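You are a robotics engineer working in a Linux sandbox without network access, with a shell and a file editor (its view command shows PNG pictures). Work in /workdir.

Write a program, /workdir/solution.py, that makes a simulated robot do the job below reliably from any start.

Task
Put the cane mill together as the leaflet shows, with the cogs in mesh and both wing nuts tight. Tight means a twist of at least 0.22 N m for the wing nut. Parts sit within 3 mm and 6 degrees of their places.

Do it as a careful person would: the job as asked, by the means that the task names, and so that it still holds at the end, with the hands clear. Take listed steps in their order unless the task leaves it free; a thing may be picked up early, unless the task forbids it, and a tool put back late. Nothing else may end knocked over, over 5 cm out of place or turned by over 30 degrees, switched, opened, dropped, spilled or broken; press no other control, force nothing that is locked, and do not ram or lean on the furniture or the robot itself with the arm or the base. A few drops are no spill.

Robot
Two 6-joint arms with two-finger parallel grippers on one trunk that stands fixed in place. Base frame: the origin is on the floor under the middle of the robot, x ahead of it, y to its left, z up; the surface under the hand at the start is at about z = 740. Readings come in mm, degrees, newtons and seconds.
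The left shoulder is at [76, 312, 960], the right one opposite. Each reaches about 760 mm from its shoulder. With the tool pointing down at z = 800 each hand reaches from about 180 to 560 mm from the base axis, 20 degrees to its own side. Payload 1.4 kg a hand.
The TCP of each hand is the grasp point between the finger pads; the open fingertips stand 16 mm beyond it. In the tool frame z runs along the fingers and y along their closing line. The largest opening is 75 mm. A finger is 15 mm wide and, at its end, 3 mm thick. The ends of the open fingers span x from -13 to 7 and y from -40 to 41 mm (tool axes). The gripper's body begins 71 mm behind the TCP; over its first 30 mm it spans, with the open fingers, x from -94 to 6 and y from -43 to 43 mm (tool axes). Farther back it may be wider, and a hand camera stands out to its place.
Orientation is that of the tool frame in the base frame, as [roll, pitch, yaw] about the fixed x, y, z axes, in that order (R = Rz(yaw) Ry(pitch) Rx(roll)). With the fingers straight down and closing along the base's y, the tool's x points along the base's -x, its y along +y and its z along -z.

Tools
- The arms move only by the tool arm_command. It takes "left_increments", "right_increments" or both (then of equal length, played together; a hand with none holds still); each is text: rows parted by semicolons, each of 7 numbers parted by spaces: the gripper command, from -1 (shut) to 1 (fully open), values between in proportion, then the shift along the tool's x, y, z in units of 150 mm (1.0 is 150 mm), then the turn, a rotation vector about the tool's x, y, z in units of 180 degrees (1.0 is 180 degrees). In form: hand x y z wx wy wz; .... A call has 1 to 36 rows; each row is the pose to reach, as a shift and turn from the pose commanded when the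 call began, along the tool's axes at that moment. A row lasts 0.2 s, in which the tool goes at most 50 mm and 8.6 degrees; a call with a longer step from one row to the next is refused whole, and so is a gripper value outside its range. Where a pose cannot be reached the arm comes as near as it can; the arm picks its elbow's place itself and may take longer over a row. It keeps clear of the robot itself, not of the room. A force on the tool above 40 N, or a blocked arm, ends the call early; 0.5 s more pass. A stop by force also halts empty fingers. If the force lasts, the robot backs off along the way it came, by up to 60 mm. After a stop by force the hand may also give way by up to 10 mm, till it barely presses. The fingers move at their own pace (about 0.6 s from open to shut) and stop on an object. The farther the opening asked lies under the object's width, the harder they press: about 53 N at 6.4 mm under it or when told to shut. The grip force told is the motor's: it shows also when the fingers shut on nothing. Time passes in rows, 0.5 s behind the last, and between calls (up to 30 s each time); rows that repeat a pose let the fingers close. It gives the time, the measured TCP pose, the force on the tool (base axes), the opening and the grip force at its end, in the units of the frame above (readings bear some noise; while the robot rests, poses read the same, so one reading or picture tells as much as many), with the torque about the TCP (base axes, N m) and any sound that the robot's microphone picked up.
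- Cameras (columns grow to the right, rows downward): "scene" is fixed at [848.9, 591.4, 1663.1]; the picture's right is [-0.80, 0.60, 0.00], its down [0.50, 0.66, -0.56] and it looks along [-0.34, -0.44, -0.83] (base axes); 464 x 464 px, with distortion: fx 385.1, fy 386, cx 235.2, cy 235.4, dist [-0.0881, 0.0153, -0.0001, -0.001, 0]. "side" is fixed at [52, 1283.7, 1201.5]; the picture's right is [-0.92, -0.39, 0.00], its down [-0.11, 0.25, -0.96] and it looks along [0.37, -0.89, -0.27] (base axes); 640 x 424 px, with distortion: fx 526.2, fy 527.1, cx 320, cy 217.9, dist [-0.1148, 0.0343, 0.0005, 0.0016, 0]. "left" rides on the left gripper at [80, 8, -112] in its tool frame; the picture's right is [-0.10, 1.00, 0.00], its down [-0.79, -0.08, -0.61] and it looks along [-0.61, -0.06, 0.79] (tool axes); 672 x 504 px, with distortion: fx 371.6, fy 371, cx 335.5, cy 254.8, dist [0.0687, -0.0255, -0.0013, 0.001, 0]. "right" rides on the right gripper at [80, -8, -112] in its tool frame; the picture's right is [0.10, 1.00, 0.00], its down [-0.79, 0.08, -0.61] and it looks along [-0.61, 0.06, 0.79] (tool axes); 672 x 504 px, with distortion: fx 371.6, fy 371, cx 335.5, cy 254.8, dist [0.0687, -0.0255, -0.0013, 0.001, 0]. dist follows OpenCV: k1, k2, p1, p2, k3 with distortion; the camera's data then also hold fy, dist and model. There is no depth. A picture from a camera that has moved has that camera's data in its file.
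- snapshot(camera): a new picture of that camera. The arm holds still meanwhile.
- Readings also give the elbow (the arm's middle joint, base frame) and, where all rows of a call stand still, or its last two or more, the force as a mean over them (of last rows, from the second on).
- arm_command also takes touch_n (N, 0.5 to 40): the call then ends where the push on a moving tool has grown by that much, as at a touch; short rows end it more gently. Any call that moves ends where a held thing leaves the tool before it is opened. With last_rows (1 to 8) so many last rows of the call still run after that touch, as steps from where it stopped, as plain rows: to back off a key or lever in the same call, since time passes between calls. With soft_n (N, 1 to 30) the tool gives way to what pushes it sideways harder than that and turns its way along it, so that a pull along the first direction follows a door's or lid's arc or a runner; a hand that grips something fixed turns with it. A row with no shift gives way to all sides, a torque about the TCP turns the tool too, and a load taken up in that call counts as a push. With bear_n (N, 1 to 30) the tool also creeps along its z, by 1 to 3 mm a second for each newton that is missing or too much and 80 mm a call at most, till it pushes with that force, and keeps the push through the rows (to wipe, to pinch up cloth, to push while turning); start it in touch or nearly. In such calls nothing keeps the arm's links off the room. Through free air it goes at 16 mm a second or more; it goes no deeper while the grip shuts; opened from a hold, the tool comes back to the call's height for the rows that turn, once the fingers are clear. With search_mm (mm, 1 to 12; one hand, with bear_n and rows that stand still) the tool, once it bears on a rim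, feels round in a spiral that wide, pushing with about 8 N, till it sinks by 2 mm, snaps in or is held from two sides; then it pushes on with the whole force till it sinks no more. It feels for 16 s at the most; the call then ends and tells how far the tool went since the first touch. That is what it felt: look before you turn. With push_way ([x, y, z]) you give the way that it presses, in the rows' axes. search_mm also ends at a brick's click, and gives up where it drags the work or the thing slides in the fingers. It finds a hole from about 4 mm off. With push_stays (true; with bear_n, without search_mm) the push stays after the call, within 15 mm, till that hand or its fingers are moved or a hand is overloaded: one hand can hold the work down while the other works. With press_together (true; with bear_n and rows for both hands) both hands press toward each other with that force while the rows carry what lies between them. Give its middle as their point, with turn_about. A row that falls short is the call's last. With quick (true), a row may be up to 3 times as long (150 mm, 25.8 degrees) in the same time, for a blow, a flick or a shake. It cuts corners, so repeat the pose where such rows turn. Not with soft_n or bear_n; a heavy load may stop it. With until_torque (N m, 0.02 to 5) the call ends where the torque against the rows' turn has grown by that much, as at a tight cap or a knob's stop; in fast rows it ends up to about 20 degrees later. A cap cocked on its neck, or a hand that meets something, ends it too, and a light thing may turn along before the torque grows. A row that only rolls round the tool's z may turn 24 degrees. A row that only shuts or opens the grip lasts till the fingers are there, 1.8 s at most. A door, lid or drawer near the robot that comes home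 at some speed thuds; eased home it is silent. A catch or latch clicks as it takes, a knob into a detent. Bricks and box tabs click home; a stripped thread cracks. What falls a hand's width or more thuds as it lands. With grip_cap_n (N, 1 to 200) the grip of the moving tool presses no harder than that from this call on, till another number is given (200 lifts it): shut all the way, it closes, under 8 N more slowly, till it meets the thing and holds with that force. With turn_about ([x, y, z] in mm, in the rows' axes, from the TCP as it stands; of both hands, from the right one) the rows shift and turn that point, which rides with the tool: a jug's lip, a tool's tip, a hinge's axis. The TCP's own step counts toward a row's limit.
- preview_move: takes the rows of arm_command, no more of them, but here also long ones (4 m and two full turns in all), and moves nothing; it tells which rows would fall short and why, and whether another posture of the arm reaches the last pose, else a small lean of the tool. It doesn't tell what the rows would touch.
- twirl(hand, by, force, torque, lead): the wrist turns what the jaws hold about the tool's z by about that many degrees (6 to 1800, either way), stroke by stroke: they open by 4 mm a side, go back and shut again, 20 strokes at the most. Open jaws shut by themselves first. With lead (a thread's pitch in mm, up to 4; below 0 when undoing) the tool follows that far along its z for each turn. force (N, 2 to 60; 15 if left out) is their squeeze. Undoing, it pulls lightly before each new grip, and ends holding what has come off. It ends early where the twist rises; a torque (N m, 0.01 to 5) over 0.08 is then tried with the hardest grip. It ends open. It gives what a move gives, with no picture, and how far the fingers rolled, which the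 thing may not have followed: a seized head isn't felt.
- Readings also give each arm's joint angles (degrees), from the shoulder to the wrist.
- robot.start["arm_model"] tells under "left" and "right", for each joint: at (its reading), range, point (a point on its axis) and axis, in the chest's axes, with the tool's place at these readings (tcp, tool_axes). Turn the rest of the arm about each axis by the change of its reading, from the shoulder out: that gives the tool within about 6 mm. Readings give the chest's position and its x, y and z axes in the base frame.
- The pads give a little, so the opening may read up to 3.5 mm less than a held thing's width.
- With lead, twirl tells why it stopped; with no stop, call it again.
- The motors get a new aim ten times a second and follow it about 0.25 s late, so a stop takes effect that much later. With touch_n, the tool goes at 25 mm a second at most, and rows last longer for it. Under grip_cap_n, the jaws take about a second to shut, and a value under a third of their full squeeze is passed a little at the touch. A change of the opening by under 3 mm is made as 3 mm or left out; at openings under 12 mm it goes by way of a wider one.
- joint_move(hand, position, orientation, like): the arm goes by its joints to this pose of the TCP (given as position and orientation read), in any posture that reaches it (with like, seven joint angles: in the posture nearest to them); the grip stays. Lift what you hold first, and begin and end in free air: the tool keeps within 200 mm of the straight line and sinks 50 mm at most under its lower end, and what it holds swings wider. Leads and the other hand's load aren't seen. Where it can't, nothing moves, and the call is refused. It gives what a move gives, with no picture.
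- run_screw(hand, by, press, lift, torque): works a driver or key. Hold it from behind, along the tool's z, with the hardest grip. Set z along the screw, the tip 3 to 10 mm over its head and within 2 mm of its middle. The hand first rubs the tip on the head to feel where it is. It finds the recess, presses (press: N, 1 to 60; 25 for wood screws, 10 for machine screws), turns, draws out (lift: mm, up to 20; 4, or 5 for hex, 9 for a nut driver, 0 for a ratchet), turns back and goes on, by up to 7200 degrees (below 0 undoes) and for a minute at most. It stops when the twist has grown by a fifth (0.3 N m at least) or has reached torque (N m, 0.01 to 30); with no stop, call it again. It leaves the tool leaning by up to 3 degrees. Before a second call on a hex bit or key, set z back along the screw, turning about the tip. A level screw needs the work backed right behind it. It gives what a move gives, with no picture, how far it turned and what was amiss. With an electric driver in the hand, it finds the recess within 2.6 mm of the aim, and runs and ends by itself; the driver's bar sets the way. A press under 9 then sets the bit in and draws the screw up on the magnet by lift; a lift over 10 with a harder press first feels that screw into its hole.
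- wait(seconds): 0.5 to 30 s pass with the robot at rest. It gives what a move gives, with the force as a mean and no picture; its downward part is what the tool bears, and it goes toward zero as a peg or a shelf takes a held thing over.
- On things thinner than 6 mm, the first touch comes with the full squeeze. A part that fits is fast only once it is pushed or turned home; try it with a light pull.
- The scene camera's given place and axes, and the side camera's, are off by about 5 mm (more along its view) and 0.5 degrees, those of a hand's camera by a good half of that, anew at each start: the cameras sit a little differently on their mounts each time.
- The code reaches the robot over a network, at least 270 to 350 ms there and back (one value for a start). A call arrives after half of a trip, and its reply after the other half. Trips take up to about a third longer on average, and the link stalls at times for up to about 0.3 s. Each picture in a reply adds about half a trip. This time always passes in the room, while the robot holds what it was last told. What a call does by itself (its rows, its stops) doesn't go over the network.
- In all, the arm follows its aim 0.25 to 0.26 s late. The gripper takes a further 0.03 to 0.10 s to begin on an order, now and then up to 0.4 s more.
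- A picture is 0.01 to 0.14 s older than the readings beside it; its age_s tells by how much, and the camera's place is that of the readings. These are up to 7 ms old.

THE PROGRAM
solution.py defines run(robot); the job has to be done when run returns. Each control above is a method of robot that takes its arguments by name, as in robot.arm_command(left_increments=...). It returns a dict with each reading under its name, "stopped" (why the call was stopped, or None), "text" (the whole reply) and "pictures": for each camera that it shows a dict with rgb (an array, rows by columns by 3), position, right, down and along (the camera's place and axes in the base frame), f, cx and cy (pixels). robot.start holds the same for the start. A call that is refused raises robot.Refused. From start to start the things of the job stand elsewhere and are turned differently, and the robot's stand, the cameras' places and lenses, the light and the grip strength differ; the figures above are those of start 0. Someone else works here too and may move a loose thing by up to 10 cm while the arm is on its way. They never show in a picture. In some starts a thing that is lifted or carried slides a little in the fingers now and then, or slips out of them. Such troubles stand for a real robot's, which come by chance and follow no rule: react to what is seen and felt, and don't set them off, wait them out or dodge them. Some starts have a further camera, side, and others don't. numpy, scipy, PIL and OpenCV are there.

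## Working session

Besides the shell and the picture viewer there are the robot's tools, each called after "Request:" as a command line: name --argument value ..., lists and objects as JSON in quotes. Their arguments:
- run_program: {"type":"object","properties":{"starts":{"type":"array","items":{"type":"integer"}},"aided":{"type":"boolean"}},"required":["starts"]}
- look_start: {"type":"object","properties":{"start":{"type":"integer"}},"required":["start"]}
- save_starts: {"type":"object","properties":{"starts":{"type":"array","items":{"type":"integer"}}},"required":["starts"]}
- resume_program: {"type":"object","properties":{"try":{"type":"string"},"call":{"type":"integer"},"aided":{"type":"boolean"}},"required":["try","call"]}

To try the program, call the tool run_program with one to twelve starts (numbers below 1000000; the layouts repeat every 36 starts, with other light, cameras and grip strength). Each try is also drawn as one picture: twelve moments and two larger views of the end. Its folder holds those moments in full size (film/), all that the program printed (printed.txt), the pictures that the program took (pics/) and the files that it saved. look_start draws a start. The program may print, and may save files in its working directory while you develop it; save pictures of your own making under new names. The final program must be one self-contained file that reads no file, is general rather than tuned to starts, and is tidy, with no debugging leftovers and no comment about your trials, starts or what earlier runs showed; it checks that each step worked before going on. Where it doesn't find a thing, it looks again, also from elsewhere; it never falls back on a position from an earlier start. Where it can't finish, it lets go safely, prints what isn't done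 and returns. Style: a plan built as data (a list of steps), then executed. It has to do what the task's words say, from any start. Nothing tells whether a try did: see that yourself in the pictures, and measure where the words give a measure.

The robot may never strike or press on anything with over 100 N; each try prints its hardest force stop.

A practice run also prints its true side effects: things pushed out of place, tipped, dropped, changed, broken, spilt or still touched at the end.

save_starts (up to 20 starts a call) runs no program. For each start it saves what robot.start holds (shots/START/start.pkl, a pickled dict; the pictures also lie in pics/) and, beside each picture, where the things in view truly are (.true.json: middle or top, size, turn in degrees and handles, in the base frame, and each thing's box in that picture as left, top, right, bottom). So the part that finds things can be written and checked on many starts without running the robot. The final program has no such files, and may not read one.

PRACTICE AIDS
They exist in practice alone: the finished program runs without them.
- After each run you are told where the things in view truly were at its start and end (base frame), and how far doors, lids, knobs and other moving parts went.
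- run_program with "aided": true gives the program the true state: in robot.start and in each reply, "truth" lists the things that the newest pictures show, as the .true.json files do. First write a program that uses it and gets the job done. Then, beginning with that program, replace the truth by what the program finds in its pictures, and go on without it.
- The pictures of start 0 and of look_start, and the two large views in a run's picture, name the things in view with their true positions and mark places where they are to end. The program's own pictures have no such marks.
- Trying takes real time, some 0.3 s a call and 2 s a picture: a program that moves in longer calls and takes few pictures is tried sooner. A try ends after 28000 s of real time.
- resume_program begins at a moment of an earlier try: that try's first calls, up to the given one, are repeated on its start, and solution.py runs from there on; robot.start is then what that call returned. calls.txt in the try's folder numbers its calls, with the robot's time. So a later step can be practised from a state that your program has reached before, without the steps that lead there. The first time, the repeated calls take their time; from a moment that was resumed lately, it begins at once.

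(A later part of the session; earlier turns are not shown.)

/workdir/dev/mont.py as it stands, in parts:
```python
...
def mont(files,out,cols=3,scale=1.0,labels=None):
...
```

```bash
cd /workdir; cat src/h_cell.py src/i_survey.py src/j_grasp.py
```

```text
# ------------------------------------------------------------------------------ the workplace

class Trouble(Exception):
    """Something did not go as planned."""


class Cell:
    """Both arms and all that stands on the table: safe ways to move, and looking at things."""

    def __init__(self, robot):
        self.robot, self.things, self.bed = robot, [], None
        self.arms = {name: Arm(robot, name) for name in ("left", "right")}
        self.dice = np.random.default_rng(0)

    def other(self, arm):
        return self.arms["right" if arm.side > 0 else "left"]

    def loose(self, kind):
        """The things of this kind that are not built in yet."""
        return [thing for thing in self.things if thing.kind == kind and not thing.fitted]

    def clearances(self, arm, postures, opening=None, load=None, ignore=(), tips=True):
        """For each posture, how near the arm and its load come to anything (40 mm at the most).

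        Without tips, the ends of the fingers count as 6 mm higher: they may come close to what is under them.
        """
        balls = [arm.balls(posture, arm.width if opening is None else opening, load) for posture in postures]
        centres, radii = np.array([ball[0] for ball in balls]), balls[0][1]
        if not tips:
            for ball, posture in zip(centres, postures):
                ends = np.linalg.norm(ball - arm.tool_at(posture).p, axis=1) < 55
                ball[ends, 2] = np.maximum(ball[ends, 2], ball[ends, 2].min() + 6)
        gaps = np.minimum(centres[..., 2] - radii - TABLE, 40)
        reach = (radii + 40)[:, None]
        low, high = centres - reach, centres + reach
        lowest, highest = low.min((0, 1)), high.max((0, 1))
        for thing in self.things + self.other(arm).limbs():
            corners = thing.pose(thing.model.corners)
            least, most = corners.min(0), corners.max(0)
            if thing is not arm.held and thing not in ignore and (lowest < most).all() and (highest > least).all():
                near = (low < most).all(2) & (high > least).all(2)
                apart = thing.model.gaps(thing.pose.inv()(centres[near])) - np.broadcast_to(radii, near.shape)[near]
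                gaps[near] = np.minimum(gaps[near], apart)
        return gaps.min(1)

    def route(self, arm, goal):
        """The corners of a short way to the goal posture that keeps well clear of everything."""
        load = arm.grasp(arm.held.model.skin(7)) if arm.held else None
        ends = np.array([arm.posture, goal])
        end_places = np.array([arm.tool_at(end).p for end in ends])
        end_gaps = self.clearances(arm, ends, load=load)

        @functools.lru_cache(None)
        def clear(i, j):
            count = 3 + int(np.abs((corners[j] - corners[i]) * (9, 9, 7, 4, 3, 2)).sum() / 16)
            postures = np.linspace(corners[i], corners[j], count)
            for some in (postures[count // 2::count], postures[::3], postures[1::3], postures[2::3]):
                away = np.linalg.norm([arm.tool_at(posture).p - end_places for posture in some], axis=2)
                wanted = np.minimum((end_gaps - 3 + 0.12 * away).min(1), 22)
                if (self.clearances(arm, some, load=load) < wanted).any():
                    return False
            return True

        def effort(way):
            return sum(np.abs((corners[j] - corners[i]) * (1.4, 1.6, 1.2, 1, 1, 1)).max() + 6
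                       for i, j in zip(way, way[1:]))

        raised = [[arm.posture_for(arm.tool_at(end).shifted(UP * rise)) for rise in (30, 70, 130)]
                  + [end + (0, -back, bend, back - bend, 0, 0) for back, bend in ((8, 0), (18, 4), (30, 16), (45, 25))]
                  for end in ends]
        between = [(ends[0] + share * (goal - ends[0])) + (0, -back, bend, 0.6 * (back - bend), 0, 0)
                   for share in (0.3, 0.5, 0.7) for back, bend in ((8, 0), (18, 4), (30, 12), (45, 20))]
        corners = np.clip([*ends, *raised[0], *raised[1], *between], np.minimum(LOWEST, ends.min(0)),
                          np.maximum(HIGHEST, ends.max(0)))
        ways = [(0, *vias, 1) for count in range(3) for vias in itertools.permutations(range(2, len(corners)), count)]
        for way in sorted(ways, key=effort):
            if all(clear(*leg) for leg in sorted(zip(way, way[1:]))):
                return corners[list(way[1:])]
        raise Trouble(f"no clear way for the {arm.name} arm")

    def go(self, arm, pose, **options):
        arm.fix = Pose()
        stopped = arm.travel(self.route(arm, arm.posture_for(pose)), pace=0.8 if arm.held else 1.0, **options)
        if stopped:
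            raise Trouble(f"the {arm.name} arm was stopped: {stopped}")

    def park(self, arm):
        """Takes the arm out of the other one's way."""
        if arm.side * arm.tool.p[1] < 330:
            self.go(arm, Pose((370, 400 * arm.side, TABLE + 230), aimed(0, 5)))

    def face(self, arm, point, distance, pitch, swing=0.0):
        """Takes the camera to where it sees the point, as nearly from this side as is safe."""
        azimuth = np.degrees(np.arctan2(*(point - arm.shoulder)[1::-1]))
        sight = arm.mount((0, -0.36 * distance, distance))
        changes = itertools.product((0, 20, -20, 45, -45), (0, 10, -10, 20, 35), (0, 0.15, 0.3, 0.6, -0.2))
        for more_swing, more_pitch, farther in sorted(changes, key=lambda c: norm(np.multiply(c, (1, 1.5, 120)))):
            R = aimed(azimuth + swing + more_swing, pitch + more_pitch)
            pose = Pose(point - R @ (sight + farther * (sight - arm.mount.p)), R)
            if arm.room(pose) > 2 and self.clearances(arm, [arm.posture_for(pose)])[0] > 25:
                self.go(arm, pose, rest=2)
                return arm.snapshot()
        raise Trouble(f"the {arm.name} camera cannot get a view")

    def look(self, arm):
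        """Takes a picture at the mill and corrects by it the hand's pose and that of what it holds."""
        view, held = arm.snapshot(), arm.held
        marks = [self.bed] + [thing for thing in self.things if thing.fitted and thing.kind in LANDMARKS]
        scene = [thing for thing in self.things if thing is not held]
        if held:
            view.screens.append((held.model, arm.mount.inv() @ arm.grasp, 1.5))
        fit([view], marks, scene, {view: loose(3, 3, 3, 0.5, 0.5, 0.5)}, (8, 6, 4, 3, 2, 1.5, 1, 1, 1))
        arm.fix = arm.fix @ arm.tool.inv() @ view.pose @ arm.mount.inv()
        if held:
            view.screens.pop()
            held.pose = arm.tool @ arm.grasp
            fit([view], [held], scene, {held: loose(1, 0.5, 1, 0.3, 1, 1, axes=arm.tool.R)}, (5, 4, 3, 2, 1.5, 1, 1))
            arm.grasp = arm.tool.inv() @ held.pose
        return view


LANDMARKS = ("post", "beam")


# -------------------------------------------------------------------------- the first survey

def rough_bed(views):
    """The bed's pose, from the green that the views show at the height of its top."""
    spacing = 3.0
    xs, ys = np.arange(200, 900, spacing), np.arange(-450, 450, spacing)
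    grid = np.stack([*np.meshgrid(xs, ys, indexing="ij"), np.full((len(xs), len(ys)), TABLE + BED_HEIGHT)], -1)
    votes = np.zeros(grid.shape[:2], np.float32)
    for view in views:
        seen = view.shows(grid.reshape(-1, 3)).reshape(votes.shape)
        votes += seen * (sample(view.likeness("bed"), view.project(grid)[0]) - 0.4)
    patch = np.stack(np.meshgrid(*[np.arange(-60, 61) * spacing] * 2, [-1.0], indexing="ij"), -1).reshape(-1, 3)
    found = []
    for yaw in np.arange(-140, -39, 2.0):
        gaps = MODELS["bed"].gaps(patch @ rot_z(yaw)).reshape(121, 121)
        stencil = (1.0 * (gaps < 0) - 0.5 * ((gaps > 6) & (gaps < 24))).astype(np.float32)
        match = cv2.filter2D(votes, -1, stencil / (gaps < 0).sum(), borderType=cv2.BORDER_CONSTANT)
        found.append((match.max(), *grid[np.unravel_index(match.argmax(), match.shape)], yaw))
    score, *place = max(found)
    return upright(*place), score


def sight_bed(view):
    """The bed's pose in the camera's frame and how exactly the view tells it, or None."""
    rough = rough_bed([view])[0]
    for along in (0, -25, -50, -75, 25, 50):
        bed = Thing("bed", rough @ upright(along, 0, 0))
        scope = np.c_[loose(14, 14, 0, 5, 5, 4), np.r_[0.06 * (bed.pose.p - view.pose.p), 0, 0, 0]]
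        search([view], bed, [], scope, (10, 10, 6, 6, 4, 4))
        fit([view], [bed], [], {bed: loose(6, 6, 6, 3, 3, 2)}, (5, 4, 4, 3, 3, 2))
        told = fit([view], [bed], [], {bed: loose(6, 6, 6, 3, 3, 2)}, (3, 2, 1.5, 1, 1, 1))[bed]
        support, count = edge_support([view], bed, [])
        if support > 0.7 and count > 100:
            return view.pose.inv() @ bed.pose, told
    return None


def calibrate(arms, sightings, bed):
    """Finds both arms' errors and the bed's pose from sightings (arm, posture, seen pose, told)."""
    size = len(USUAL_ERRORS)

    def unpack(amounts):
        errors = {arm: USUAL_ERRORS + ERROR_SIZES * amounts[k * size:][:size] for k, arm in enumerate(arms)}
        return errors, bed.nudged(loose(30, 30, 0, 0, 0, 5) @ amounts[-3:])

    weights = []
    for arm, posture, _, told in sightings:
        places, axes, _ = chain(posture)
        play = np.vstack([np.radians(lever_rates(places + arm.shoulder, axes, bed.p)), axes.T]) * PLAY
        doubt = 4 * np.linalg.inv(told + 1e-3 * np.eye(6)) + play @ play.T + np.diag([0.1] * 3 + [0.002] * 3)
        weights.append(np.linalg.inv(np.linalg.cholesky(doubt)))

    def misses(amounts):
        errors, pose = unpack(amounts)
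        found = [weight @ (arm.tool_at(posture, errors[arm]) @ arm.mount @ seen).minus(pose)
                 for (arm, posture, seen, _), weight in zip(sightings, weights)]
        return np.concatenate([miss / (1 + (miss / 3) ** 2) ** 0.25 for miss in found] + [amounts])

    best = least_squares(misses, np.zeros(len(arms) * size + 3), ftol=1e-4)
    errors, pose = unpack(best.x)
    for arm in arms:
        arm.errors = errors[arm]
    return pose


def get_bearings(cell):
    """Finds the bed and, by looking at it from several sides, the errors of both arms."""
    unknown = Model(box((280, 900), (-650, 650), (0, 155)), box((680, 950), (-350, 450), (0, 290)))
    cell.things = [Thing("unknown", Pose((0, 0, TABLE)), unknown)]
    for arm in cell.arms.values():
        arm.find_mount(View(cell.robot.start["pictures"][arm.name]))
        if arm.tool.p[2] < TABLE + 200:
            arm.travel([arm.posture + (0, -12, 0, 12, 0, 0)])
        cell.park(arm)
    pose, score = rough_bed([View(picture) for picture in cell.robot.start["pictures"].values()])
    if score < 0.3:
        pose = upright(500, 0, TABLE + BED_HEIGHT, -90)
    sightings, views = [], []
    for arm in cell.arms.values():
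        count = 0
        for distance, pitch, swing, aside in ((360, 5, 15, 0), (260, 25, -20, 0), (270, 12, 50, 0), (380, 10, 0, 90),
                                              (380, 10, 0, -90), (300, 20, 20, 0), (300, 0, -10, 0)):
            view = cell.face(arm, pose((aside, -30, 0)), distance, pitch, swing * arm.side)
            views.append((arm, view, arm.posture))
            sighting = sight_bed(view)
            if sighting:
                sightings.append((arm, arm.posture, *sighting))
                pose = calibrate(list(cell.arms.values()), sightings, pose)
                count += 1
            if count == 3:
                break
        else:
            raise Trouble("the bed is not to be seen")
        for ahead, aside, pitch in ((700, 330, 22), (600, 370, 12), (500, 300, 4), (400, 380, -5), (340, 300, -10)):
            views.append((arm, cell.face(arm, vec(ahead, aside * arm.side, TABLE), 360, pitch), arm.posture))
        cell.park(arm)
    for arm, view, posture in views:
        view.pose = arm.tool_at(posture) @ arm.mount
    cell.bed = Thing("bed", pose)
    cell.things = [cell.bed]
    return [view for _, view, _ in views]


# What lies on the table, in the order in which it is looked for: kind, number, height of its foot.
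STOCK = (("side roller", 3, 6), ("post", 2, 0), ("beam", 1, 0), ("guide", 1, 0), ("crank", 1, 0), ("grip", 1, 0),
         ("strainer", 1, 0), ("bush", 6, 0), ("wing nut", 2, 0))


def sort_rollers(cell, views):
    """Tells the drive roller by the longer end of its shaft, and finds the rack under the rollers."""
    rollers, end = cell.loose("side roller"), Model(Round(5.5, 118, 145, weights=(0, 1, 0)))

    def length(roller):
        supports = []
        for view in sorted(views, key=lambda view: -visibility(view, Thing("end", roller.pose, end), cell.things))[:3]:
            thing = Thing("side roller", roller.pose)
            pin_down(view, thing, [other for other in cell.things if other is not roller], 6, 15)
            thing = Thing("end", thing.pose, end)
            fit([view], [thing], [], {thing: loose(1, 1, 0, 0, 0, 0)}, (2, 1.5, 1))
            supports.append(edge_support([view], thing, [])[0])
        return np.mean(supports)

    drive = max(rollers, key=length)
    drive.kind, drive.model = "drive roller", MODELS["drive roller"]
    places = np.array([roller.pose.p[:2] for roller in rollers])
    along = np.linalg.svd(places - places.mean(0))[2][0]
    cell.things.append(Thing("rack", upright(*places.mean(0), TABLE, np.degrees(np.arctan2(*along[::-1])))))


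def survey(cell):
    """Finds the bed and all the parts, looking from more places while any is missing."""
    views = get_bearings(cell)
    cell.things += [Thing("leaflet", pose) for pose in colour_peaks(views, "leaflet", upright(0, 0, TABLE), cell.things)[:1]]
    for kind, count, foot in STOCK:
        cell.things += detect(views, kind, upright(0, 0, TABLE + foot), cell.things, count - len(cell.loose(kind)))
        if len(cell.loose(kind)) < count:
            raise Trouble(f"a {kind} is not to be seen")
    sort_rollers(cell, views)


# ---------------------------------------------------------------------------- taking a thing

TIP, PAD = (0, 0, 9), (-3, 0, 1)        # places between the fingers, in the tool's frame
SQUARE = (0, 90, 180, 270)


class Grip(NamedTuple):
    """A way to hold an upright thing: its point lies at the pad, across the width."""
    point: tuple
    width: float
    pad: tuple
    headings: tuple = None      # of the hand in the thing's frame; any for round things
    cost: float = 0.0


GRIPS = {
    "bush": [Grip((0, 0, 17), 28, TIP)],
    "side roller": [Grip((0, 0, 106), 12, PAD)],
    "drive roller": [Grip((0, 0, 110), 12, PAD)],
    "post": [Grip((0, 0, 66), 30, PAD, SQUARE)],
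    "beam": [Grip((0, 0, 11), 44, TIP, (0, 180))],
    "guide": [Grip((0, 0, 52), 66, TIP, (90, 270)), Grip((0, 0, 52), 14, TIP, (0, 180))],
    "strainer": [Grip((0, 0, 20), 44, TIP)],
    "crank": [Grip((0, 0, 14), 26, TIP, (0, 180)), Grip((0, 0, 22), 26, TIP, (90, 270), 3)],
    "grip": [Grip((0, 0, 30), 25, PAD)],
    "wing nut": [Grip((0, 0, 11), 16.4, TIP, (0, 180))],
}


class Hold(NamedTuple):
    """A plan for one hand to carry a thing: the tool in the thing's frame, and where it goes."""
    arm: Arm
    tool: Pose
    width: float
    goal: Pose
    cost: float


def gape(width, spare):
    return min(75.0, width + 2 * spare)


def plan_hold(cell, arm, thing, goal, rise, let_go):
    """The best way for this arm to take the thing and lower it from rise to let_go mm over the goal."""
    @functools.lru_cache(None)
    def tool_at(placed, grip, pitch, heading):
        R = aimed(heading, pitch)
        place = goal.shifted(UP * let_go) if placed else thing.pose
        return Pose(place(grip.point) - R @ grip.pad, R)

    @functools.lru_cache(None)
    def strain(placed, *way):
        heights = (0, rise + 15 - let_go) if placed else (0, 45)
        room = min(arm.room(tool_at(placed, *way).shifted(UP * height)) for height in heights)
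        posture = arm.posture_for(tool_at(placed, *way))
        return np.inf if room < 1 else 30 / (room + 1) + abs(posture[5]) / 40 + abs(posture[4]) / 25

    @functools.lru_cache(None)
    def squeeze(placed, grip, *way):
        postures = [arm.posture_for(tool_at(placed, grip, *way).shifted(UP * height)) for height in (0, 12, 25, 45)]
        gap = cell.clearances(arm, postures, gape(grip.width, 4 if placed else 8), ignore=[thing], tips=False).min()
        return np.inf if gap < 1.5 else 24 / min(gap, 12) - 2

    ways = []
    for grip, pitch in itertools.product(GRIPS[thing.kind], np.arange(-20, 71, 5)):
        headings = np.arange(-120, 121, 10) if grip.headings is None else wrap(np.add(grip.headings, thing.pose.yaw))
        period = PERIODS.get(thing.kind)
        spins = np.arange(-180, 180, 10) if period is None else np.arange(0, 360, period) + goal.yaw - thing.pose.yaw
        for heading in headings:
            first = strain(False, grip, pitch, heading)
            for spin in wrap(spins) if first < np.inf else ():
                cost = first + strain(True, grip, pitch, wrap(heading + spin)) + abs(pitch) / 12 + abs(spin) / 90
                ways += [(cost + grip.cost, grip, pitch, heading, spin)] * int(cost < np.inf)
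    best = None
    for cost, grip, pitch, heading, spin in sorted(ways, key=lambda way: way[0]):
        if best and cost > best.cost:
            break
        cost += squeeze(False, grip, pitch, heading)
        if cost < (best.cost if best else np.inf):
            cost += squeeze(True, grip, pitch, wrap(heading + spin))
        if cost < (best.cost if best else np.inf):
            best = Hold(arm, thing.pose.inv() @ tool_at(False, grip, pitch, heading), grip.width,
                        Pose(goal.p, rot_z(thing.pose.yaw + spin)), cost)
    return best


def take(cell, thing, hold):
    """Goes over the thing, looks at it from near, grips it and lifts it."""
    arm = hold.arm
    others = [other for other in cell.things if other is not thing]
    cell.go(arm, (thing.pose @ hold.tool).shifted(UP * 60), opening=gape(hold.width, 14), rest=2)
    view = arm.snapshot()
    support = pin_down(view, thing, others, 8, 8 * (thing.kind in PERIODS))
    if support < 0.3:
        raise Trouble(f"the {thing.kind} is not where it was")
    arm.slide((thing.pose @ hold.tool).shifted(UP * 25), opening=gape(hold.width, 8), rest=2)
    view = arm.snapshot()
    fit([view], [thing], others, {thing: loose(2, 2, 2, 0.2, 0.2, 2 * (thing.kind in PERIODS))}, (4, 3, 2, 1.5, 1, 1))
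    goal = thing.pose @ hold.tool
    arm.slide(goal.shifted(UP * 10), 40, rest=2)
    arm.aim(TIP, goal(TIP), 1.5)
    for short in (2.0, 0.5, 0.0):
        if arm.tool(TIP)[2] - goal(TIP)[2] > 1.3:
            arm.sink(TIP, goal(TIP) + UP * short)
    before = arm.tool
    arm.grip(0)
    if abs(arm.width - hold.width + 1) > 3.5:
        raise Trouble(f"the fingers missed the {thing.kind}")
    arm.held = thing
    arm.grasp = before.inv() @ thing.pose
    arm.grasp.p[1] -= arm.grasp(hold.tool.p)[1]
    arm.slide(arm.tool.shifted(UP * 45), 40, rest=2)
```

```bash
cd /workdir; cat src/k_put.py dev/x2.py dev/t3.py dev/fake.py dev/lg.py dev/vw.py
```

```text
# ----------------------------------------------------------------------------- fitting a part

def lowest_hold(cell, arm, goal, entry):
    """How far over the goal the hand has to let go so that it touches nothing."""
    heights = np.arange(0, entry, 1.0)[:12]
    postures = [arm.posture_for(goal.shifted(UP * height) @ arm.grasp.inv()) for height in heights]
    return heights[np.argmax(np.r_[cell.clearances(arm, postures)[:-1] > 0, True])]


def feel_in(cell, arm, goal, entry):
    """From just over its place, lowers the held thing into it; tells whether it got to the bottom."""
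    foot, tool, floor = arm.grasp.p, goal @ arm.grasp.inv(), lowest_hold(cell, arm, goal, entry)
    yaw_within = YAW_PLAY.get(arm.held.kind)

    def height():
        return arm.tool(foot)[2] - goal.p[2]

    miss = arm.aim(foot, goal.p + UP * entry, 0.7, *([tool.yaw, yaw_within] if yaw_within else []))
    note("aimed", miss, floor, goal)
    arm.sink(foot, goal.p + UP * (entry - 2), learn=False)
    note("sunk", goal)
    arm.press(foot, -5 * UP)
    note("pressed", goal)
    for _ in range(3):
        if floor + 1 < height() < entry - 4.5:
            arm.slide(tool.shifted(UP * (floor - 2)), 45, push=arm.torques(-3 * UP, foot), learn=False)
            note("home", goal)
        if height() < floor + 1.5:
            return True
        before = height()
        arm.send([arm.sent] * 2, bear_n=4, search_mm=5, push_way=list(-arm.tool.R[2]))
        note("searched", goal)
        if height() > before - 3:
            break
    return False


def put(cell, arm, goal, entry):
    """Carries the held thing to the goal, fits it there and lets go."""
    thing = arm.held

    def over(height):
        return goal.shifted(UP * height) @ arm.grasp.inv()

    cell.go(arm, over(entry + 30), rest=2)
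    cell.look(arm)
    for _ in range(4):
        arm.slide(over(entry + 10), 40, rest=2)
        cell.look(arm)
        note("looked", goal)
        if feel_in(cell, arm, goal, entry):
            break
        arm.slide(over(entry + 22), 40, learn=False)
    else:
        raise Trouble(f"the {thing.kind} does not go into its place")
    spares = (10, 8, 6, 4)
    spare = next(s for s in spares if s == 4 or cell.clearances(arm, [arm.posture], gape(arm.width, s), tips=False)[0] > 3)
    arm.held, thing.pose, thing.fitted = None, goal, True
    arm.slacken(gape(arm.width, spare))
    top = thing.pose(thing.model.corners)[:, 2].max()
    arm.slide(arm.tool.shifted(UP * (top + 30 - arm.tool.p[2])), 50, rest=2)
    view = cell.look(arm)
    fit([view], [thing], cell.things, {thing: loose(1, 1, 3, 1, 1, 3 * (thing.kind in PERIODS))}, (5, 4, 3, 2, 1.5, 1, 1))
    note("left", thing.pose.minus(goal), edge_support([view], thing, cell.things))


YAW_PLAY = {"post": 2.0, "side roller": 3.0, "drive roller": 2.0, "guide": 0.5, "beam": 0.25, "crank": 1.0}
GO={'strainer':('strainer',upright(*RECESS,-8),8,3),**{f'bush{i}':('bush',upright(x,0,-12),12,4) for i,x in enumerate(HOLES)},**{f'post{i}':('post',upright(x,0,0),114,0) for i,x in enumerate(RODS)},
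 'side0':('side roller',upright(-52,0,-9,15),15,0),'drive':('drive roller',upright(0,0,-9),15,0),'side2':('side roller',upright(52,0,-9,15),15,0),'guide':('guide',upright(26,-44,0),10,0),'beam':('beam',upright(0,0,82),32,0),
 **{f'top{i}':('bush',upright(x,0,88),49 if x==0 else 16,4) for i,x in enumerate(HOLES)},'crank':('crank',upright(0,0,121),16,0),'grip':('grip',upright(118,0,133),31,0)}
def do(cell,name):
    k,g,rise,lg=GO[name];goal=cell.bed.pose@g;best=None
    for t in sorted(cell.loose(k),key=lambda t:t.pose.p[0])[:3]:
        arm=cell.arms['left' if t.pose.p[1]>0 else 'right'];h=plan_hold(cell,arm,t,goal,rise,lg)
        if h and (not best or h.cost<best[1].cost):best=t,h
    t,h=best;cell.park(cell.other(h.arm));say(name,'cost',h.cost,'lean',(h.goal@h.tool).R[:,2]*10)
    take(cell,t,h);note('took',h.arm.width,np.array(h.arm.reply[h.arm.name+'_wrist_force']),h.arm.grasp.inv().p-h.tool.p);save(cell,name+'_held',goal=h.goal)
    put(cell,h.arm,h.goal,rise);save(cell,name)
from fake import *
import time
GO=[('strainer',upright(*RECESS,-8),8,3),*[('bush',upright(x,0,-12),12,4) for x in HOLES],*[('post',upright(x,0,0),114,0) for x in RODS],
 ('side roller',upright(-52,0,-9,15),16,0),('drive roller',upright(0,0,-9),16,0),('side roller',upright(52,0,-9,15),16,0),('guide',upright(26,-44,0),10,0),('beam',upright(0,0,82),56,0),
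 *[('bush',upright(x,0,88),50 if x==0 else 17,4) for x in HOLES],('crank',upright(0,0,121),17,0),('grip',upright(118,0,133),31,0)]
for s in map(int,sys.argv[1:]):
    c=Cell(Fake(s));c.bed=Thing('bed',upright(520,40,774,-90));c.things=[c.bed]+truth(s);o=[];t0=time.time()
    for k,g,rise,lg in GO:
        t=min(c.loose(k),key=lambda t:t.pose.p[0]);arm=c.arms['left' if t.pose.p[1]>0 else 'right']
        h=plan_hold(c,arm,t,c.bed.pose@g,rise,lg)
        if h:
            z=(t.pose@h.tool).R;y=(h.goal@h.tool).R;hd=lambda R:np.degrees(np.arctan2(-R[0,1],R[1,1]))
            o.append('%s p%.0f %.0f>%.0f c%.0f'%(k[:3],np.degrees(np.arcsin(-z[2,0])),hd(z),hd(y),h.cost))
        else:o.append(k[:3]+' NONE')
        t.pose=h.goal if h else c.bed.pose@g;t.fitted=True
    print(s,round(time.time()-t0),' | '.join(o))
"""a kinematic stand-in for the robot, for dry runs"""
from lib import *
class Fake:
    class Refused(Exception):pass
    def __init__(s,n):
        s.start=pickle.load(open(f'/workdir/shots/{n}/start.pkl','rb'));s.r=dict(s.start);s.rows=0;s.calls=0
        s.cmd={h:Pose(s.r[h+'_position'],Rotation.from_euler('xyz',s.r[h+'_orientation'],degrees=True).as_matrix()) for h in('left','right')}
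    def arm_command(s,**a):
        for h in s.cmd:
            if h+'_increments' in a:
                rows=np.array([r.split() for r in a[h+'_increments'].split(';')],float);s.rows+=len(rows);s.calls+=1
                P=[Pose(r[1:4]*150,turn(r[4:]*180)) for r in rows]
                for x,y in zip([Pose()]+P,P):
                    d=y.minus(x);assert norm(d[:3])<50 and norm(d[3:])<8.6
                s.cmd[h]=s.cmd[h]@P[-1];s.r[h+'_position']=list(s.cmd[h].p);s.r[h+'_orientation']=Rotation.from_matrix(s.cmd[h].R).as_euler('xyz',degrees=True);s.r[h+'_width']=(rows[-1,0]+1)*37.5
        s.r.update(stopped=None,text='');return dict(s.r)
    def snapshot(s,camera): return s.start
from lib import *
D=load(sys.argv[1]);a,b=int(sys.argv[2]),int(sys.argv[3]);B=Pose(*D['bed'])
np.set_printoptions(precision=1)
for e in D['log']:
    if a<=e['call']<=b:
        if e['k']=='view':print(e['call'],'view',os.path.basename(e['file']),e['caller'][-2:])
        else:print(e['call'],round(e['t']),e['arm'][0],e['caller'][-2:],e['rows'],'at',B.inv()(e['tool']),'w',e['width'],'lead',e['sent']-e['q'],'bias',e['bias'],'F',np.array(e['force']),*[t[:60] for t in e['text']])
from lib import *
D=load(sys.argv[1]);calls=[int(c) for c in sys.argv[2].split(',')];size=int(sys.argv[3]) if len(sys.argv)>3 else 448;ims=[]
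for c in calls:
    e=min(D['views'],key=lambda e:abs(e['call']-c));v=getview(D,e);T=things_of(e['things'] or [])
    im=overlay(v,T,s=size/672) if T and len(sys.argv)<5 else cv2.resize(v.rgb[:,:,::-1],None,fx=size/672,fy=size/672,interpolation=cv2.INTER_AREA);cv2.putText(im,str(e['call']),(4,16),0,.5,(0,255,255),1);ims.append(im)
n=max(1,1400//size);ims+=[0*ims[0]]*(-len(ims)%n if len(ims)>n else 0)
cv2.imwrite('m0.png',np.vstack([np.hstack(ims[i:i+n]) for i in range(0,len(ims),n)]))
```

View /workdir/start0/pics/000_scene.png

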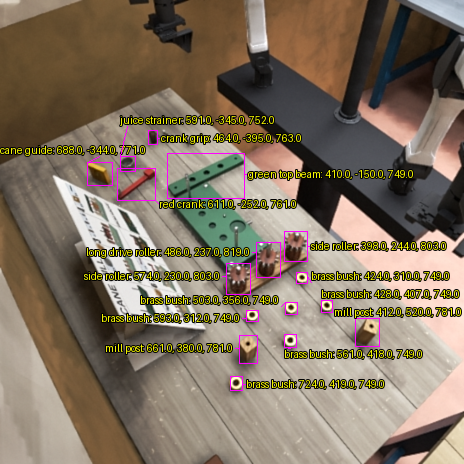

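```bash
cd /workdir; ls pics | head -30; ls runs/018_start33 runs/018_start33/film; ls runs/002_start1/pics | head -50; cat runs/018_start33/notes.txt | head -70; nproc; free -g; df -h /workdir | tail -1
```

```text
runs/018_start33:
calls.txt
cp_guide.pkl
cp_guide_held.pkl
cp_post0.pkl
cp_post0_held.pkl
cp_post1.pkl
cp_post1_held.pkl
cp_strainer.pkl
cp_strainer_held.pkl
cp_survey.pkl
film
film.png
log.pkl
notes.txt
pics
printed.txt
solution.py

runs/018_start33/film:
00_0s.png
01_17s.png
02_35s.png
03_55s.png
04_74s.png
05_110s.png
06_142s.png
07_178s.png
08_213s.png
09_254s.png
10_318s.png
11_377s.png
000_left.json
000_left.png
000_right.json
000_right.png
000_scene.json
000_scene.png
000_side.json
000_side.png
strainer cost 4.4 lean [ 3.2  2.7 -9.1]
    45 116 took 42.3 [ 0.1 -0.8 -1.4] [ 1.5 -0.3  1.2]
    49 127 looked [ 0.1  1.3 16. ] [ 0.4  0.6 -0.4] F [ 2.4  2.9 -0.2]
    53 138 aimed 2.4 0.0 [ 0.9 -0.3 12.7] [-0.2  1.  -0.2] F [1.3 0.4 0.7]
    54 140 sunk [ 0.6 -1.1  9.2] [-0.4  0.7 -0.2] F [-1.  -0.5  0.4]
    55 142 pressed [ 2.1 -2.2  4.6] [-0.7  0.4 -0.2] F [0.2 0.3 7.4]
      stopped it fell short []
    57 160 searched [ 1.8 -1.   6. ] [-0.1  1.9 -0.4] F [0.  0.2 1.1]
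    60 164 looked [ 1.6 -0.9 19.2] [-2.2 -2.2  0.3] F [-0.2  0.4  0.8]
    64 174 aimed 1.3 0.0 [-2.9  3.5 20.8] [-1.3 -1.   0.5] F [1.4 0.2 0.3]
    65 176 sunk [-1.8  1.3  9.3] [-2.2 -1.4  0.6] F [ 0.1 -0.3  1.1]
    66 178 pressed [ 0.1  0.2 -2.9] [-2.7 -2.   0.5] F [-1.1 -1.   2.8]
    69 182 left [ 0.   0.2 -0.8  1.4 -1.8  0. ] 0.5 117.0
guide cost 6.9 lean [ 4.9 -0.  -8.7]
    78 204 took 65.5 [ 0.  -0.9 -1.7] [-0.  -0.2  1.1]
    82 216 looked [ 2.4 -2.8 17.1] [-0.6 -0.5 -0.1] F [-0.4 -0.5  0.3]
    86 226 aimed 1.6 0.0 [-2.6  2.7 19.5] [0.4 0.5 0.3] F [ 0.7 -0.3 -0.5]
    87 228 sunk [-1.1  1.   9. ] [-0.2 -0.1 -0.1] F [-2.2 -2.   0.4]
    88 230 pressed [ 1.1  1.2 -0.8] [-0.6 -0.7 -0.2] F [-1.6 -2.1  3.7]
    91 234 left [ 1.2  0.  -1.1  0.  -0.1 -0.3] 0.9 87.2
post0 cost 5.1 lean [ 4.2 -0.1 -9.1]
    105 266 took 29.5 [-0.3 -0.5 -1.7] [ 2.  -0.  -0.1]
    109 274 looked [ -0.8   0.9 125.8] [ 0.  -0.1  0.2] F [ 3.9 -1.   1. ]
    111 279 aimed 0.1 0.0 [  0.4   1.1 124.3] [-0.1 -0.6  0.1] F [2.2 0.1 0.6]
    112 281 sunk [ -0.1  -0.1 112.9] [-1.3 -0.2  0.2] F [-0.1  0.3  1.2]
    113 283 pressed [ -0.1  -0.5 111.4] [-1.4 -0.1  0.1] F [-3.1  0.7  4.6]
      stopped it fell short []
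    115 302 searched [-0.1  1.2 30.4] [-1.8  1.   0.5] F [-0.3  0.1 -1.1]
    116 305 home [-1.6  2.9 -1.8] [ 0.3 -0.1  0.4] F [ 1.5 -0.8  7.8]
    119 309 left [ 1.5  0.3 -0.8  0.3 -0.2  0.1] 0.7 97.0
post1 cost 11.1 lean [ 8.2 -0.1 -5.8]
    130 333 took 29.5 [-0.1  0.3 -1.4] [-0.   1.5  1.5]
    134 344 looked [ -0.9  -0.2 123.4] [-0.1  0.1 -0. ] F [-0.2  0.   1.4]
    138 355 aimed 1.2 0.0 [  2.2   1.7 125.4] [ 0.5 -0.6 -0. ] F [-0.3  0.  -0.5]
    139 357 sunk [  2.6   2.4 114.4] [ 0.  -0.  -0.1] F [-1.4  0.1  0.5]
    140 359 pressed [  2.9   1.4 111.8] [-0.3  0.3 -0.2] F [0.5 0.6 5.7]
      stopped stopped in row 2 (left hand): it sank and bears again, or is held from two sides; the comm [[-0.9, 3.0, -18.0]]
    141 368 searched [-0.4 -0.  95.3] [-1.5  0.1 -0.9] F [-0.3  0.6  0.9]
    142 372 home [ 2.4 -1.8 -2. ] [-0.  -0.3 -0.2] F [-0.3  0.4  4. ]
    145 376 left [-0.  -0.3 -0.  -0.   0.2 -1.3] 0.6 75.0
real 590 cpu 35 MB 322
2
               total        used        free      shared  buff/cache   available
Mem:               3           0           3           0           0           3
Swap:              0           0           0
/dev/vda        252G  2.5G   79G   3% /
```

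View /workdir/runs/018_start33/film.png

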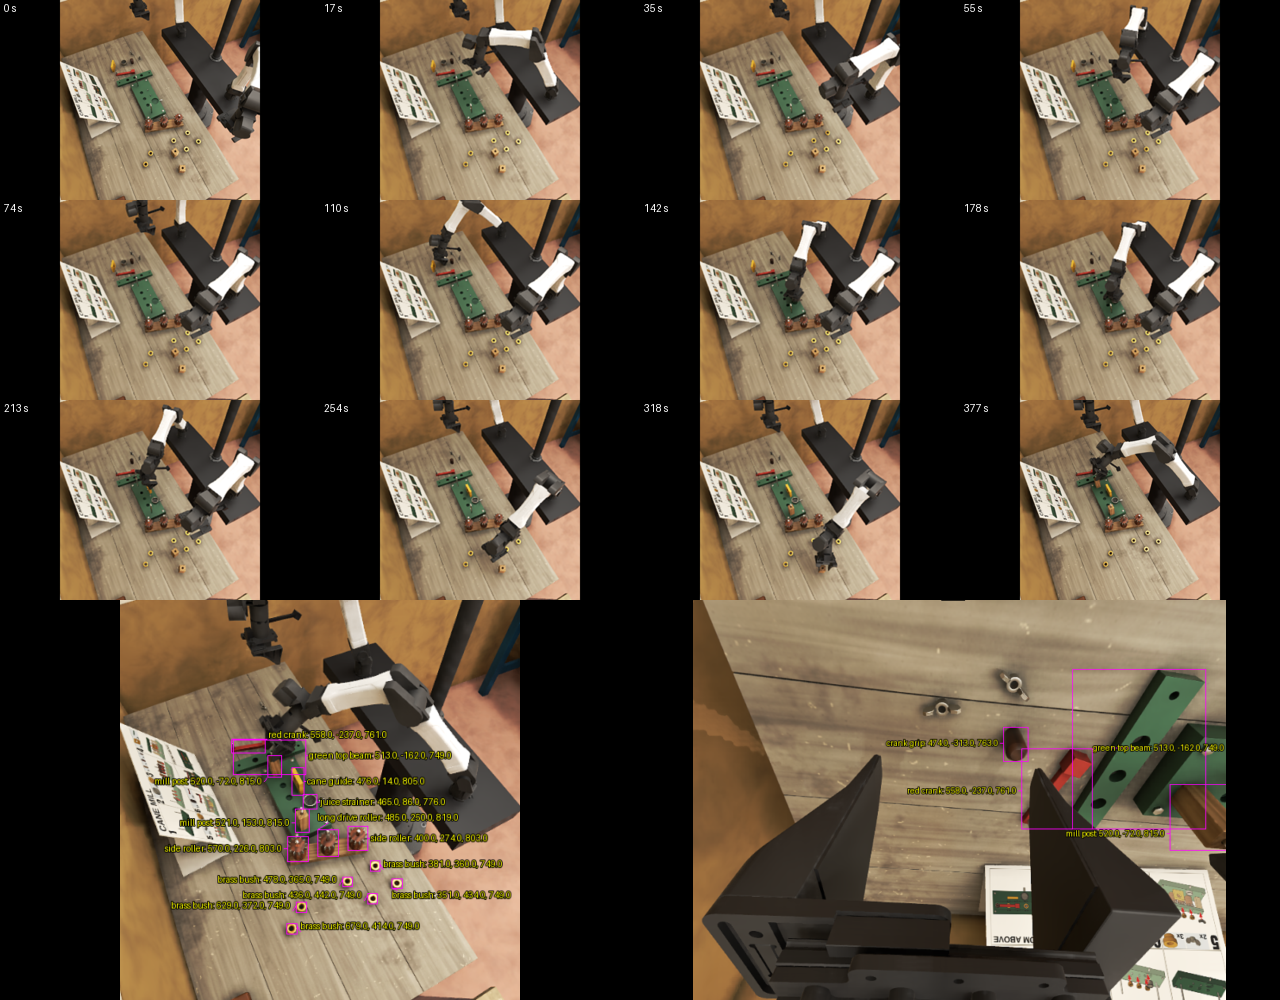

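```bash
cd /workdir; ls runs/018_start33/pics runs/004_start0/pics | head -150 | tr '\n' ' '; cat dev/mont.py; cat dev/t2.py; sed -n 100,150p runs/018_start33/calls.txt | cut -c1-200
```

```text
runs/004_start0/pics: 000_left.json 000_left.png 000_right.json 000_right.png 000_scene.json 000_scene.png 000_side.json 000_side.png 003_left.json 003_left.png 006_left.json 006_left.png 008_left.json 008_left.png 010_left.json 010_left.png 013_left.json 013_left.png 015_left.json 015_left.png 017_left.json 017_left.png 020_left.json 020_left.png 022_left.json 022_left.png 025_left.json 025_left.png 027_left.json 027_left.png 030_right.json 030_right.png 032_right.json 032_right.png 034_right.json 034_right.png  runs/018_start33/pics: 000_left.json 000_left.png 000_right.json 000_right.png 000_scene.json 000_scene.png 000_side.json 000_side.png 003_left.json 003_left.png 005_left.json 005_left.png 009_left.json 009_left.png 012_left.json 012_left.png 014_left.json 014_left.png 017_left.json 017_left.png 019_left.json 019_left.png 022_left.json 022_left.png 026_right.json 026_right.png 028_right.json 028_right.png 032_right.json 032_right.png 035_right.json 035_right.png 037_right.json 037_right.png 040_right.json 040_right.png 042_right.json 042_right.png 045_right.json 045_right.png 049_right.json 049_right.png 051_right.json 051_right.png 064_right.json 064_right.png 066_right.json 066_right.png 080_right.json 080_right.png 091_right.json 091_right.png 094_right.json 094_right.png 096_right.json 096_right.png 105_right.json 105_right.png 107_right.json 107_right.png 117_right.json 117_right.png 121_left.json 121_left.png 123_left.json 123_left.png 136_left.json 136_left.png 138_left.json 138_left.png 149_left.json 149_left.png 151_left.json 151_left.png 154_left.json 154_left.png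 164_left.json 164_left.png 166_left.json 166_left.png 178_left.json 178_left.png import cv2,numpy as np,sys
def mont(files,out,cols=3,scale=1.0,labels=None):
    ims=[cv2.imread(f) if isinstance(f,str) else f for f in files]
    ims=[cv2.resize(i,None,fx=scale,fy=scale,interpolation=cv2.INTER_AREA if scale<1 else cv2.INTER_CUBIC) for i in ims]
    h=max(i.shape[0] for i in ims);w=max(i.shape[1] for i in ims)
    rows=(len(ims)+cols-1)//cols
    M=np.zeros((rows*h,cols*w,3),np.uint8)
    for k,i in enumerate(ims):
        i=i.copy()
        if labels: cv2.putText(i,str(labels[k]),(4,16),0,0.55,(0,255,255),2)
        M[k//cols*h:k//cols*h+i.shape[0],k%cols*w:k%cols*w+i.shape[1]]=i
    cv2.imwrite(out,M)
from lib import *
import time
INV=[('side roller',3,6),('post',2,0),('beam',1,0),('guide',1,0),('crank',1,0),('grip',1,0),('strainer',1,0),('bush',6,0),('wing nut',2,0)]
for s in map(int,sys.argv[2:]):
    D=load(f'{sys.argv[1]}_start{s}');bed=Thing('bed',Pose(*D['bed']));T=truth(s,bed.pose);V=[getview(D,e) for e in D["views"][:16]];S=[bed];o=[];t0=time.time()
    S.append(Thing('leaflet',colour_peaks(V,'leaflet',upright(0,0,TABLE),S)[0]))
    for k,n,z in INV:
        F=detect(V,k,upright(0,0,TABLE+z),S,n);S+=F;o.append(k[:4])
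        for f in F:
            c=[t for t in T if t.kind[-4:]==k[-4:]]
            if c:
                t=min(c,key=lambda t:norm(t.pose.p-f.pose.p));e=norm(t.pose.p-f.pose.p);y=wrap(t.pose.yaw-f.pose.yaw,PERIODS.get(k,.01))
                o.append('%.0f%s'%(100*f.support,'' if e<10 and abs(y)<6 else '!%.0f/%.0f'%(e,y)))
            else:o.append('%.0f(%.0f,%.0f,%.0f)'%(100*f.support,*f.pose.p[:2],f.pose.yaw))
        if len(F)<n:o.append('MISS')
    print(s,round(time.time()-t0),*o)

100 256.6 s arm_command
101 258.6 s arm_command
102 259.9 s arm_command
103 261.3 s arm_command
104 263.1 s arm_command
105 265.8 s arm_command
106 270.9 s arm_command
107 271.4 s snapshot
108 273.8 s arm_command
109 274.5 s snapshot
110 277.2 s arm_command
111 279.1 s arm_command
112 281.4 s arm_command
113 283.3 s arm_command
114 301.4 s arm_command
115 302.5 s joint_move
116 304.6 s arm_command
117 306.2 s arm_command
118 308.9 s arm_command
119 309.3 s snapshot
120 315.3 s arm_command
121 315.8 s snapshot
122 318.1 s arm_command
123 318.5 s snapshot
124 320.7 s arm_command
125 322.8 s arm_command
126 325.1 s arm_command
127 326.9 s arm_command
128 328.3 s arm_command
129 330.0 s arm_command
130 332.8 s arm_command
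131 341.2 s arm_command
132 341.6 s snapshot
133 344.0 s arm_command
134 344.4 s snapshot
135 347.1 s arm_command
136 349.8 s arm_command
137 352.2 s arm_command
138 354.8 s arm_command
139 357.1 s arm_command
140 359.1 s arm_command
141 368.2 s arm_command
142 371.7 s arm_command
143 373.3 s arm_command
144 375.9 s arm_command
145 376.4 s snapshot
```

```bash
cd /workdir/dev; python3 -c "
from mont import *
import glob
F=sorted(glob.glob('../runs/004_start0/pics/0[0-3]*t.png'))[2:]+sorted(glob.glob('../runs/005_start0/pics/0[0-3]*t.png'))[2:8]
mont(F,'m0.png',5,0.4,[f.split('/')[2][:3]+f[-14:-4] for f in F])"
```

```text
(no output)
```

View /workdir/dev/m0.png

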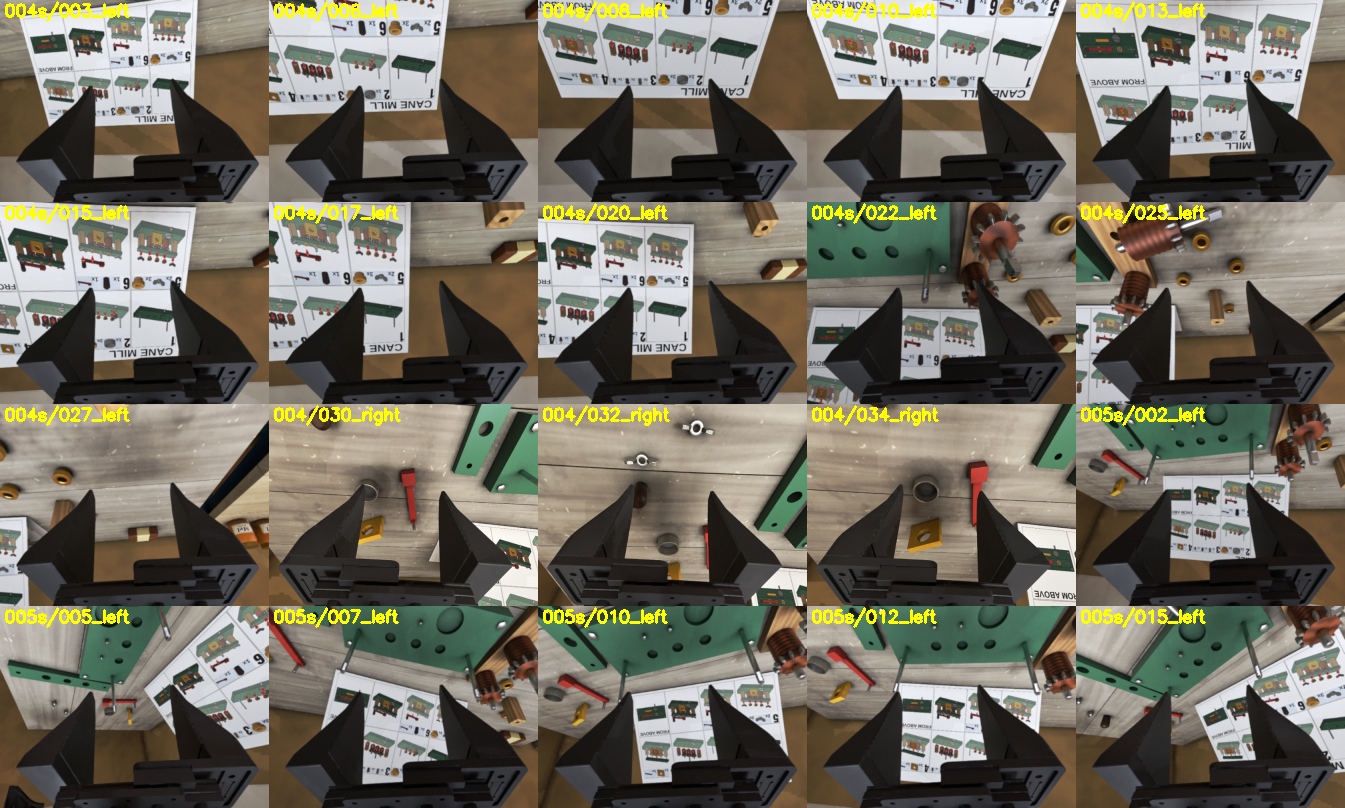

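```bash
cd /workdir/dev; python3 -c "
import cv2,numpy as np
a=cv2.imread('../runs/004_start0/pics/013_left.png')[0:200,0:560][::-1,::-1]
b=cv2.imread('../runs/004_start0/pics/010_left.png')[0:260,20:580][::-1,::-1]
cv2.imwrite('m0.png',cv2.resize(np.vstack([b,a]),None,fx=2.3,fy=2.3,interpolation=cv2.INTER_CUBIC))"
```

```text
(no output)
```

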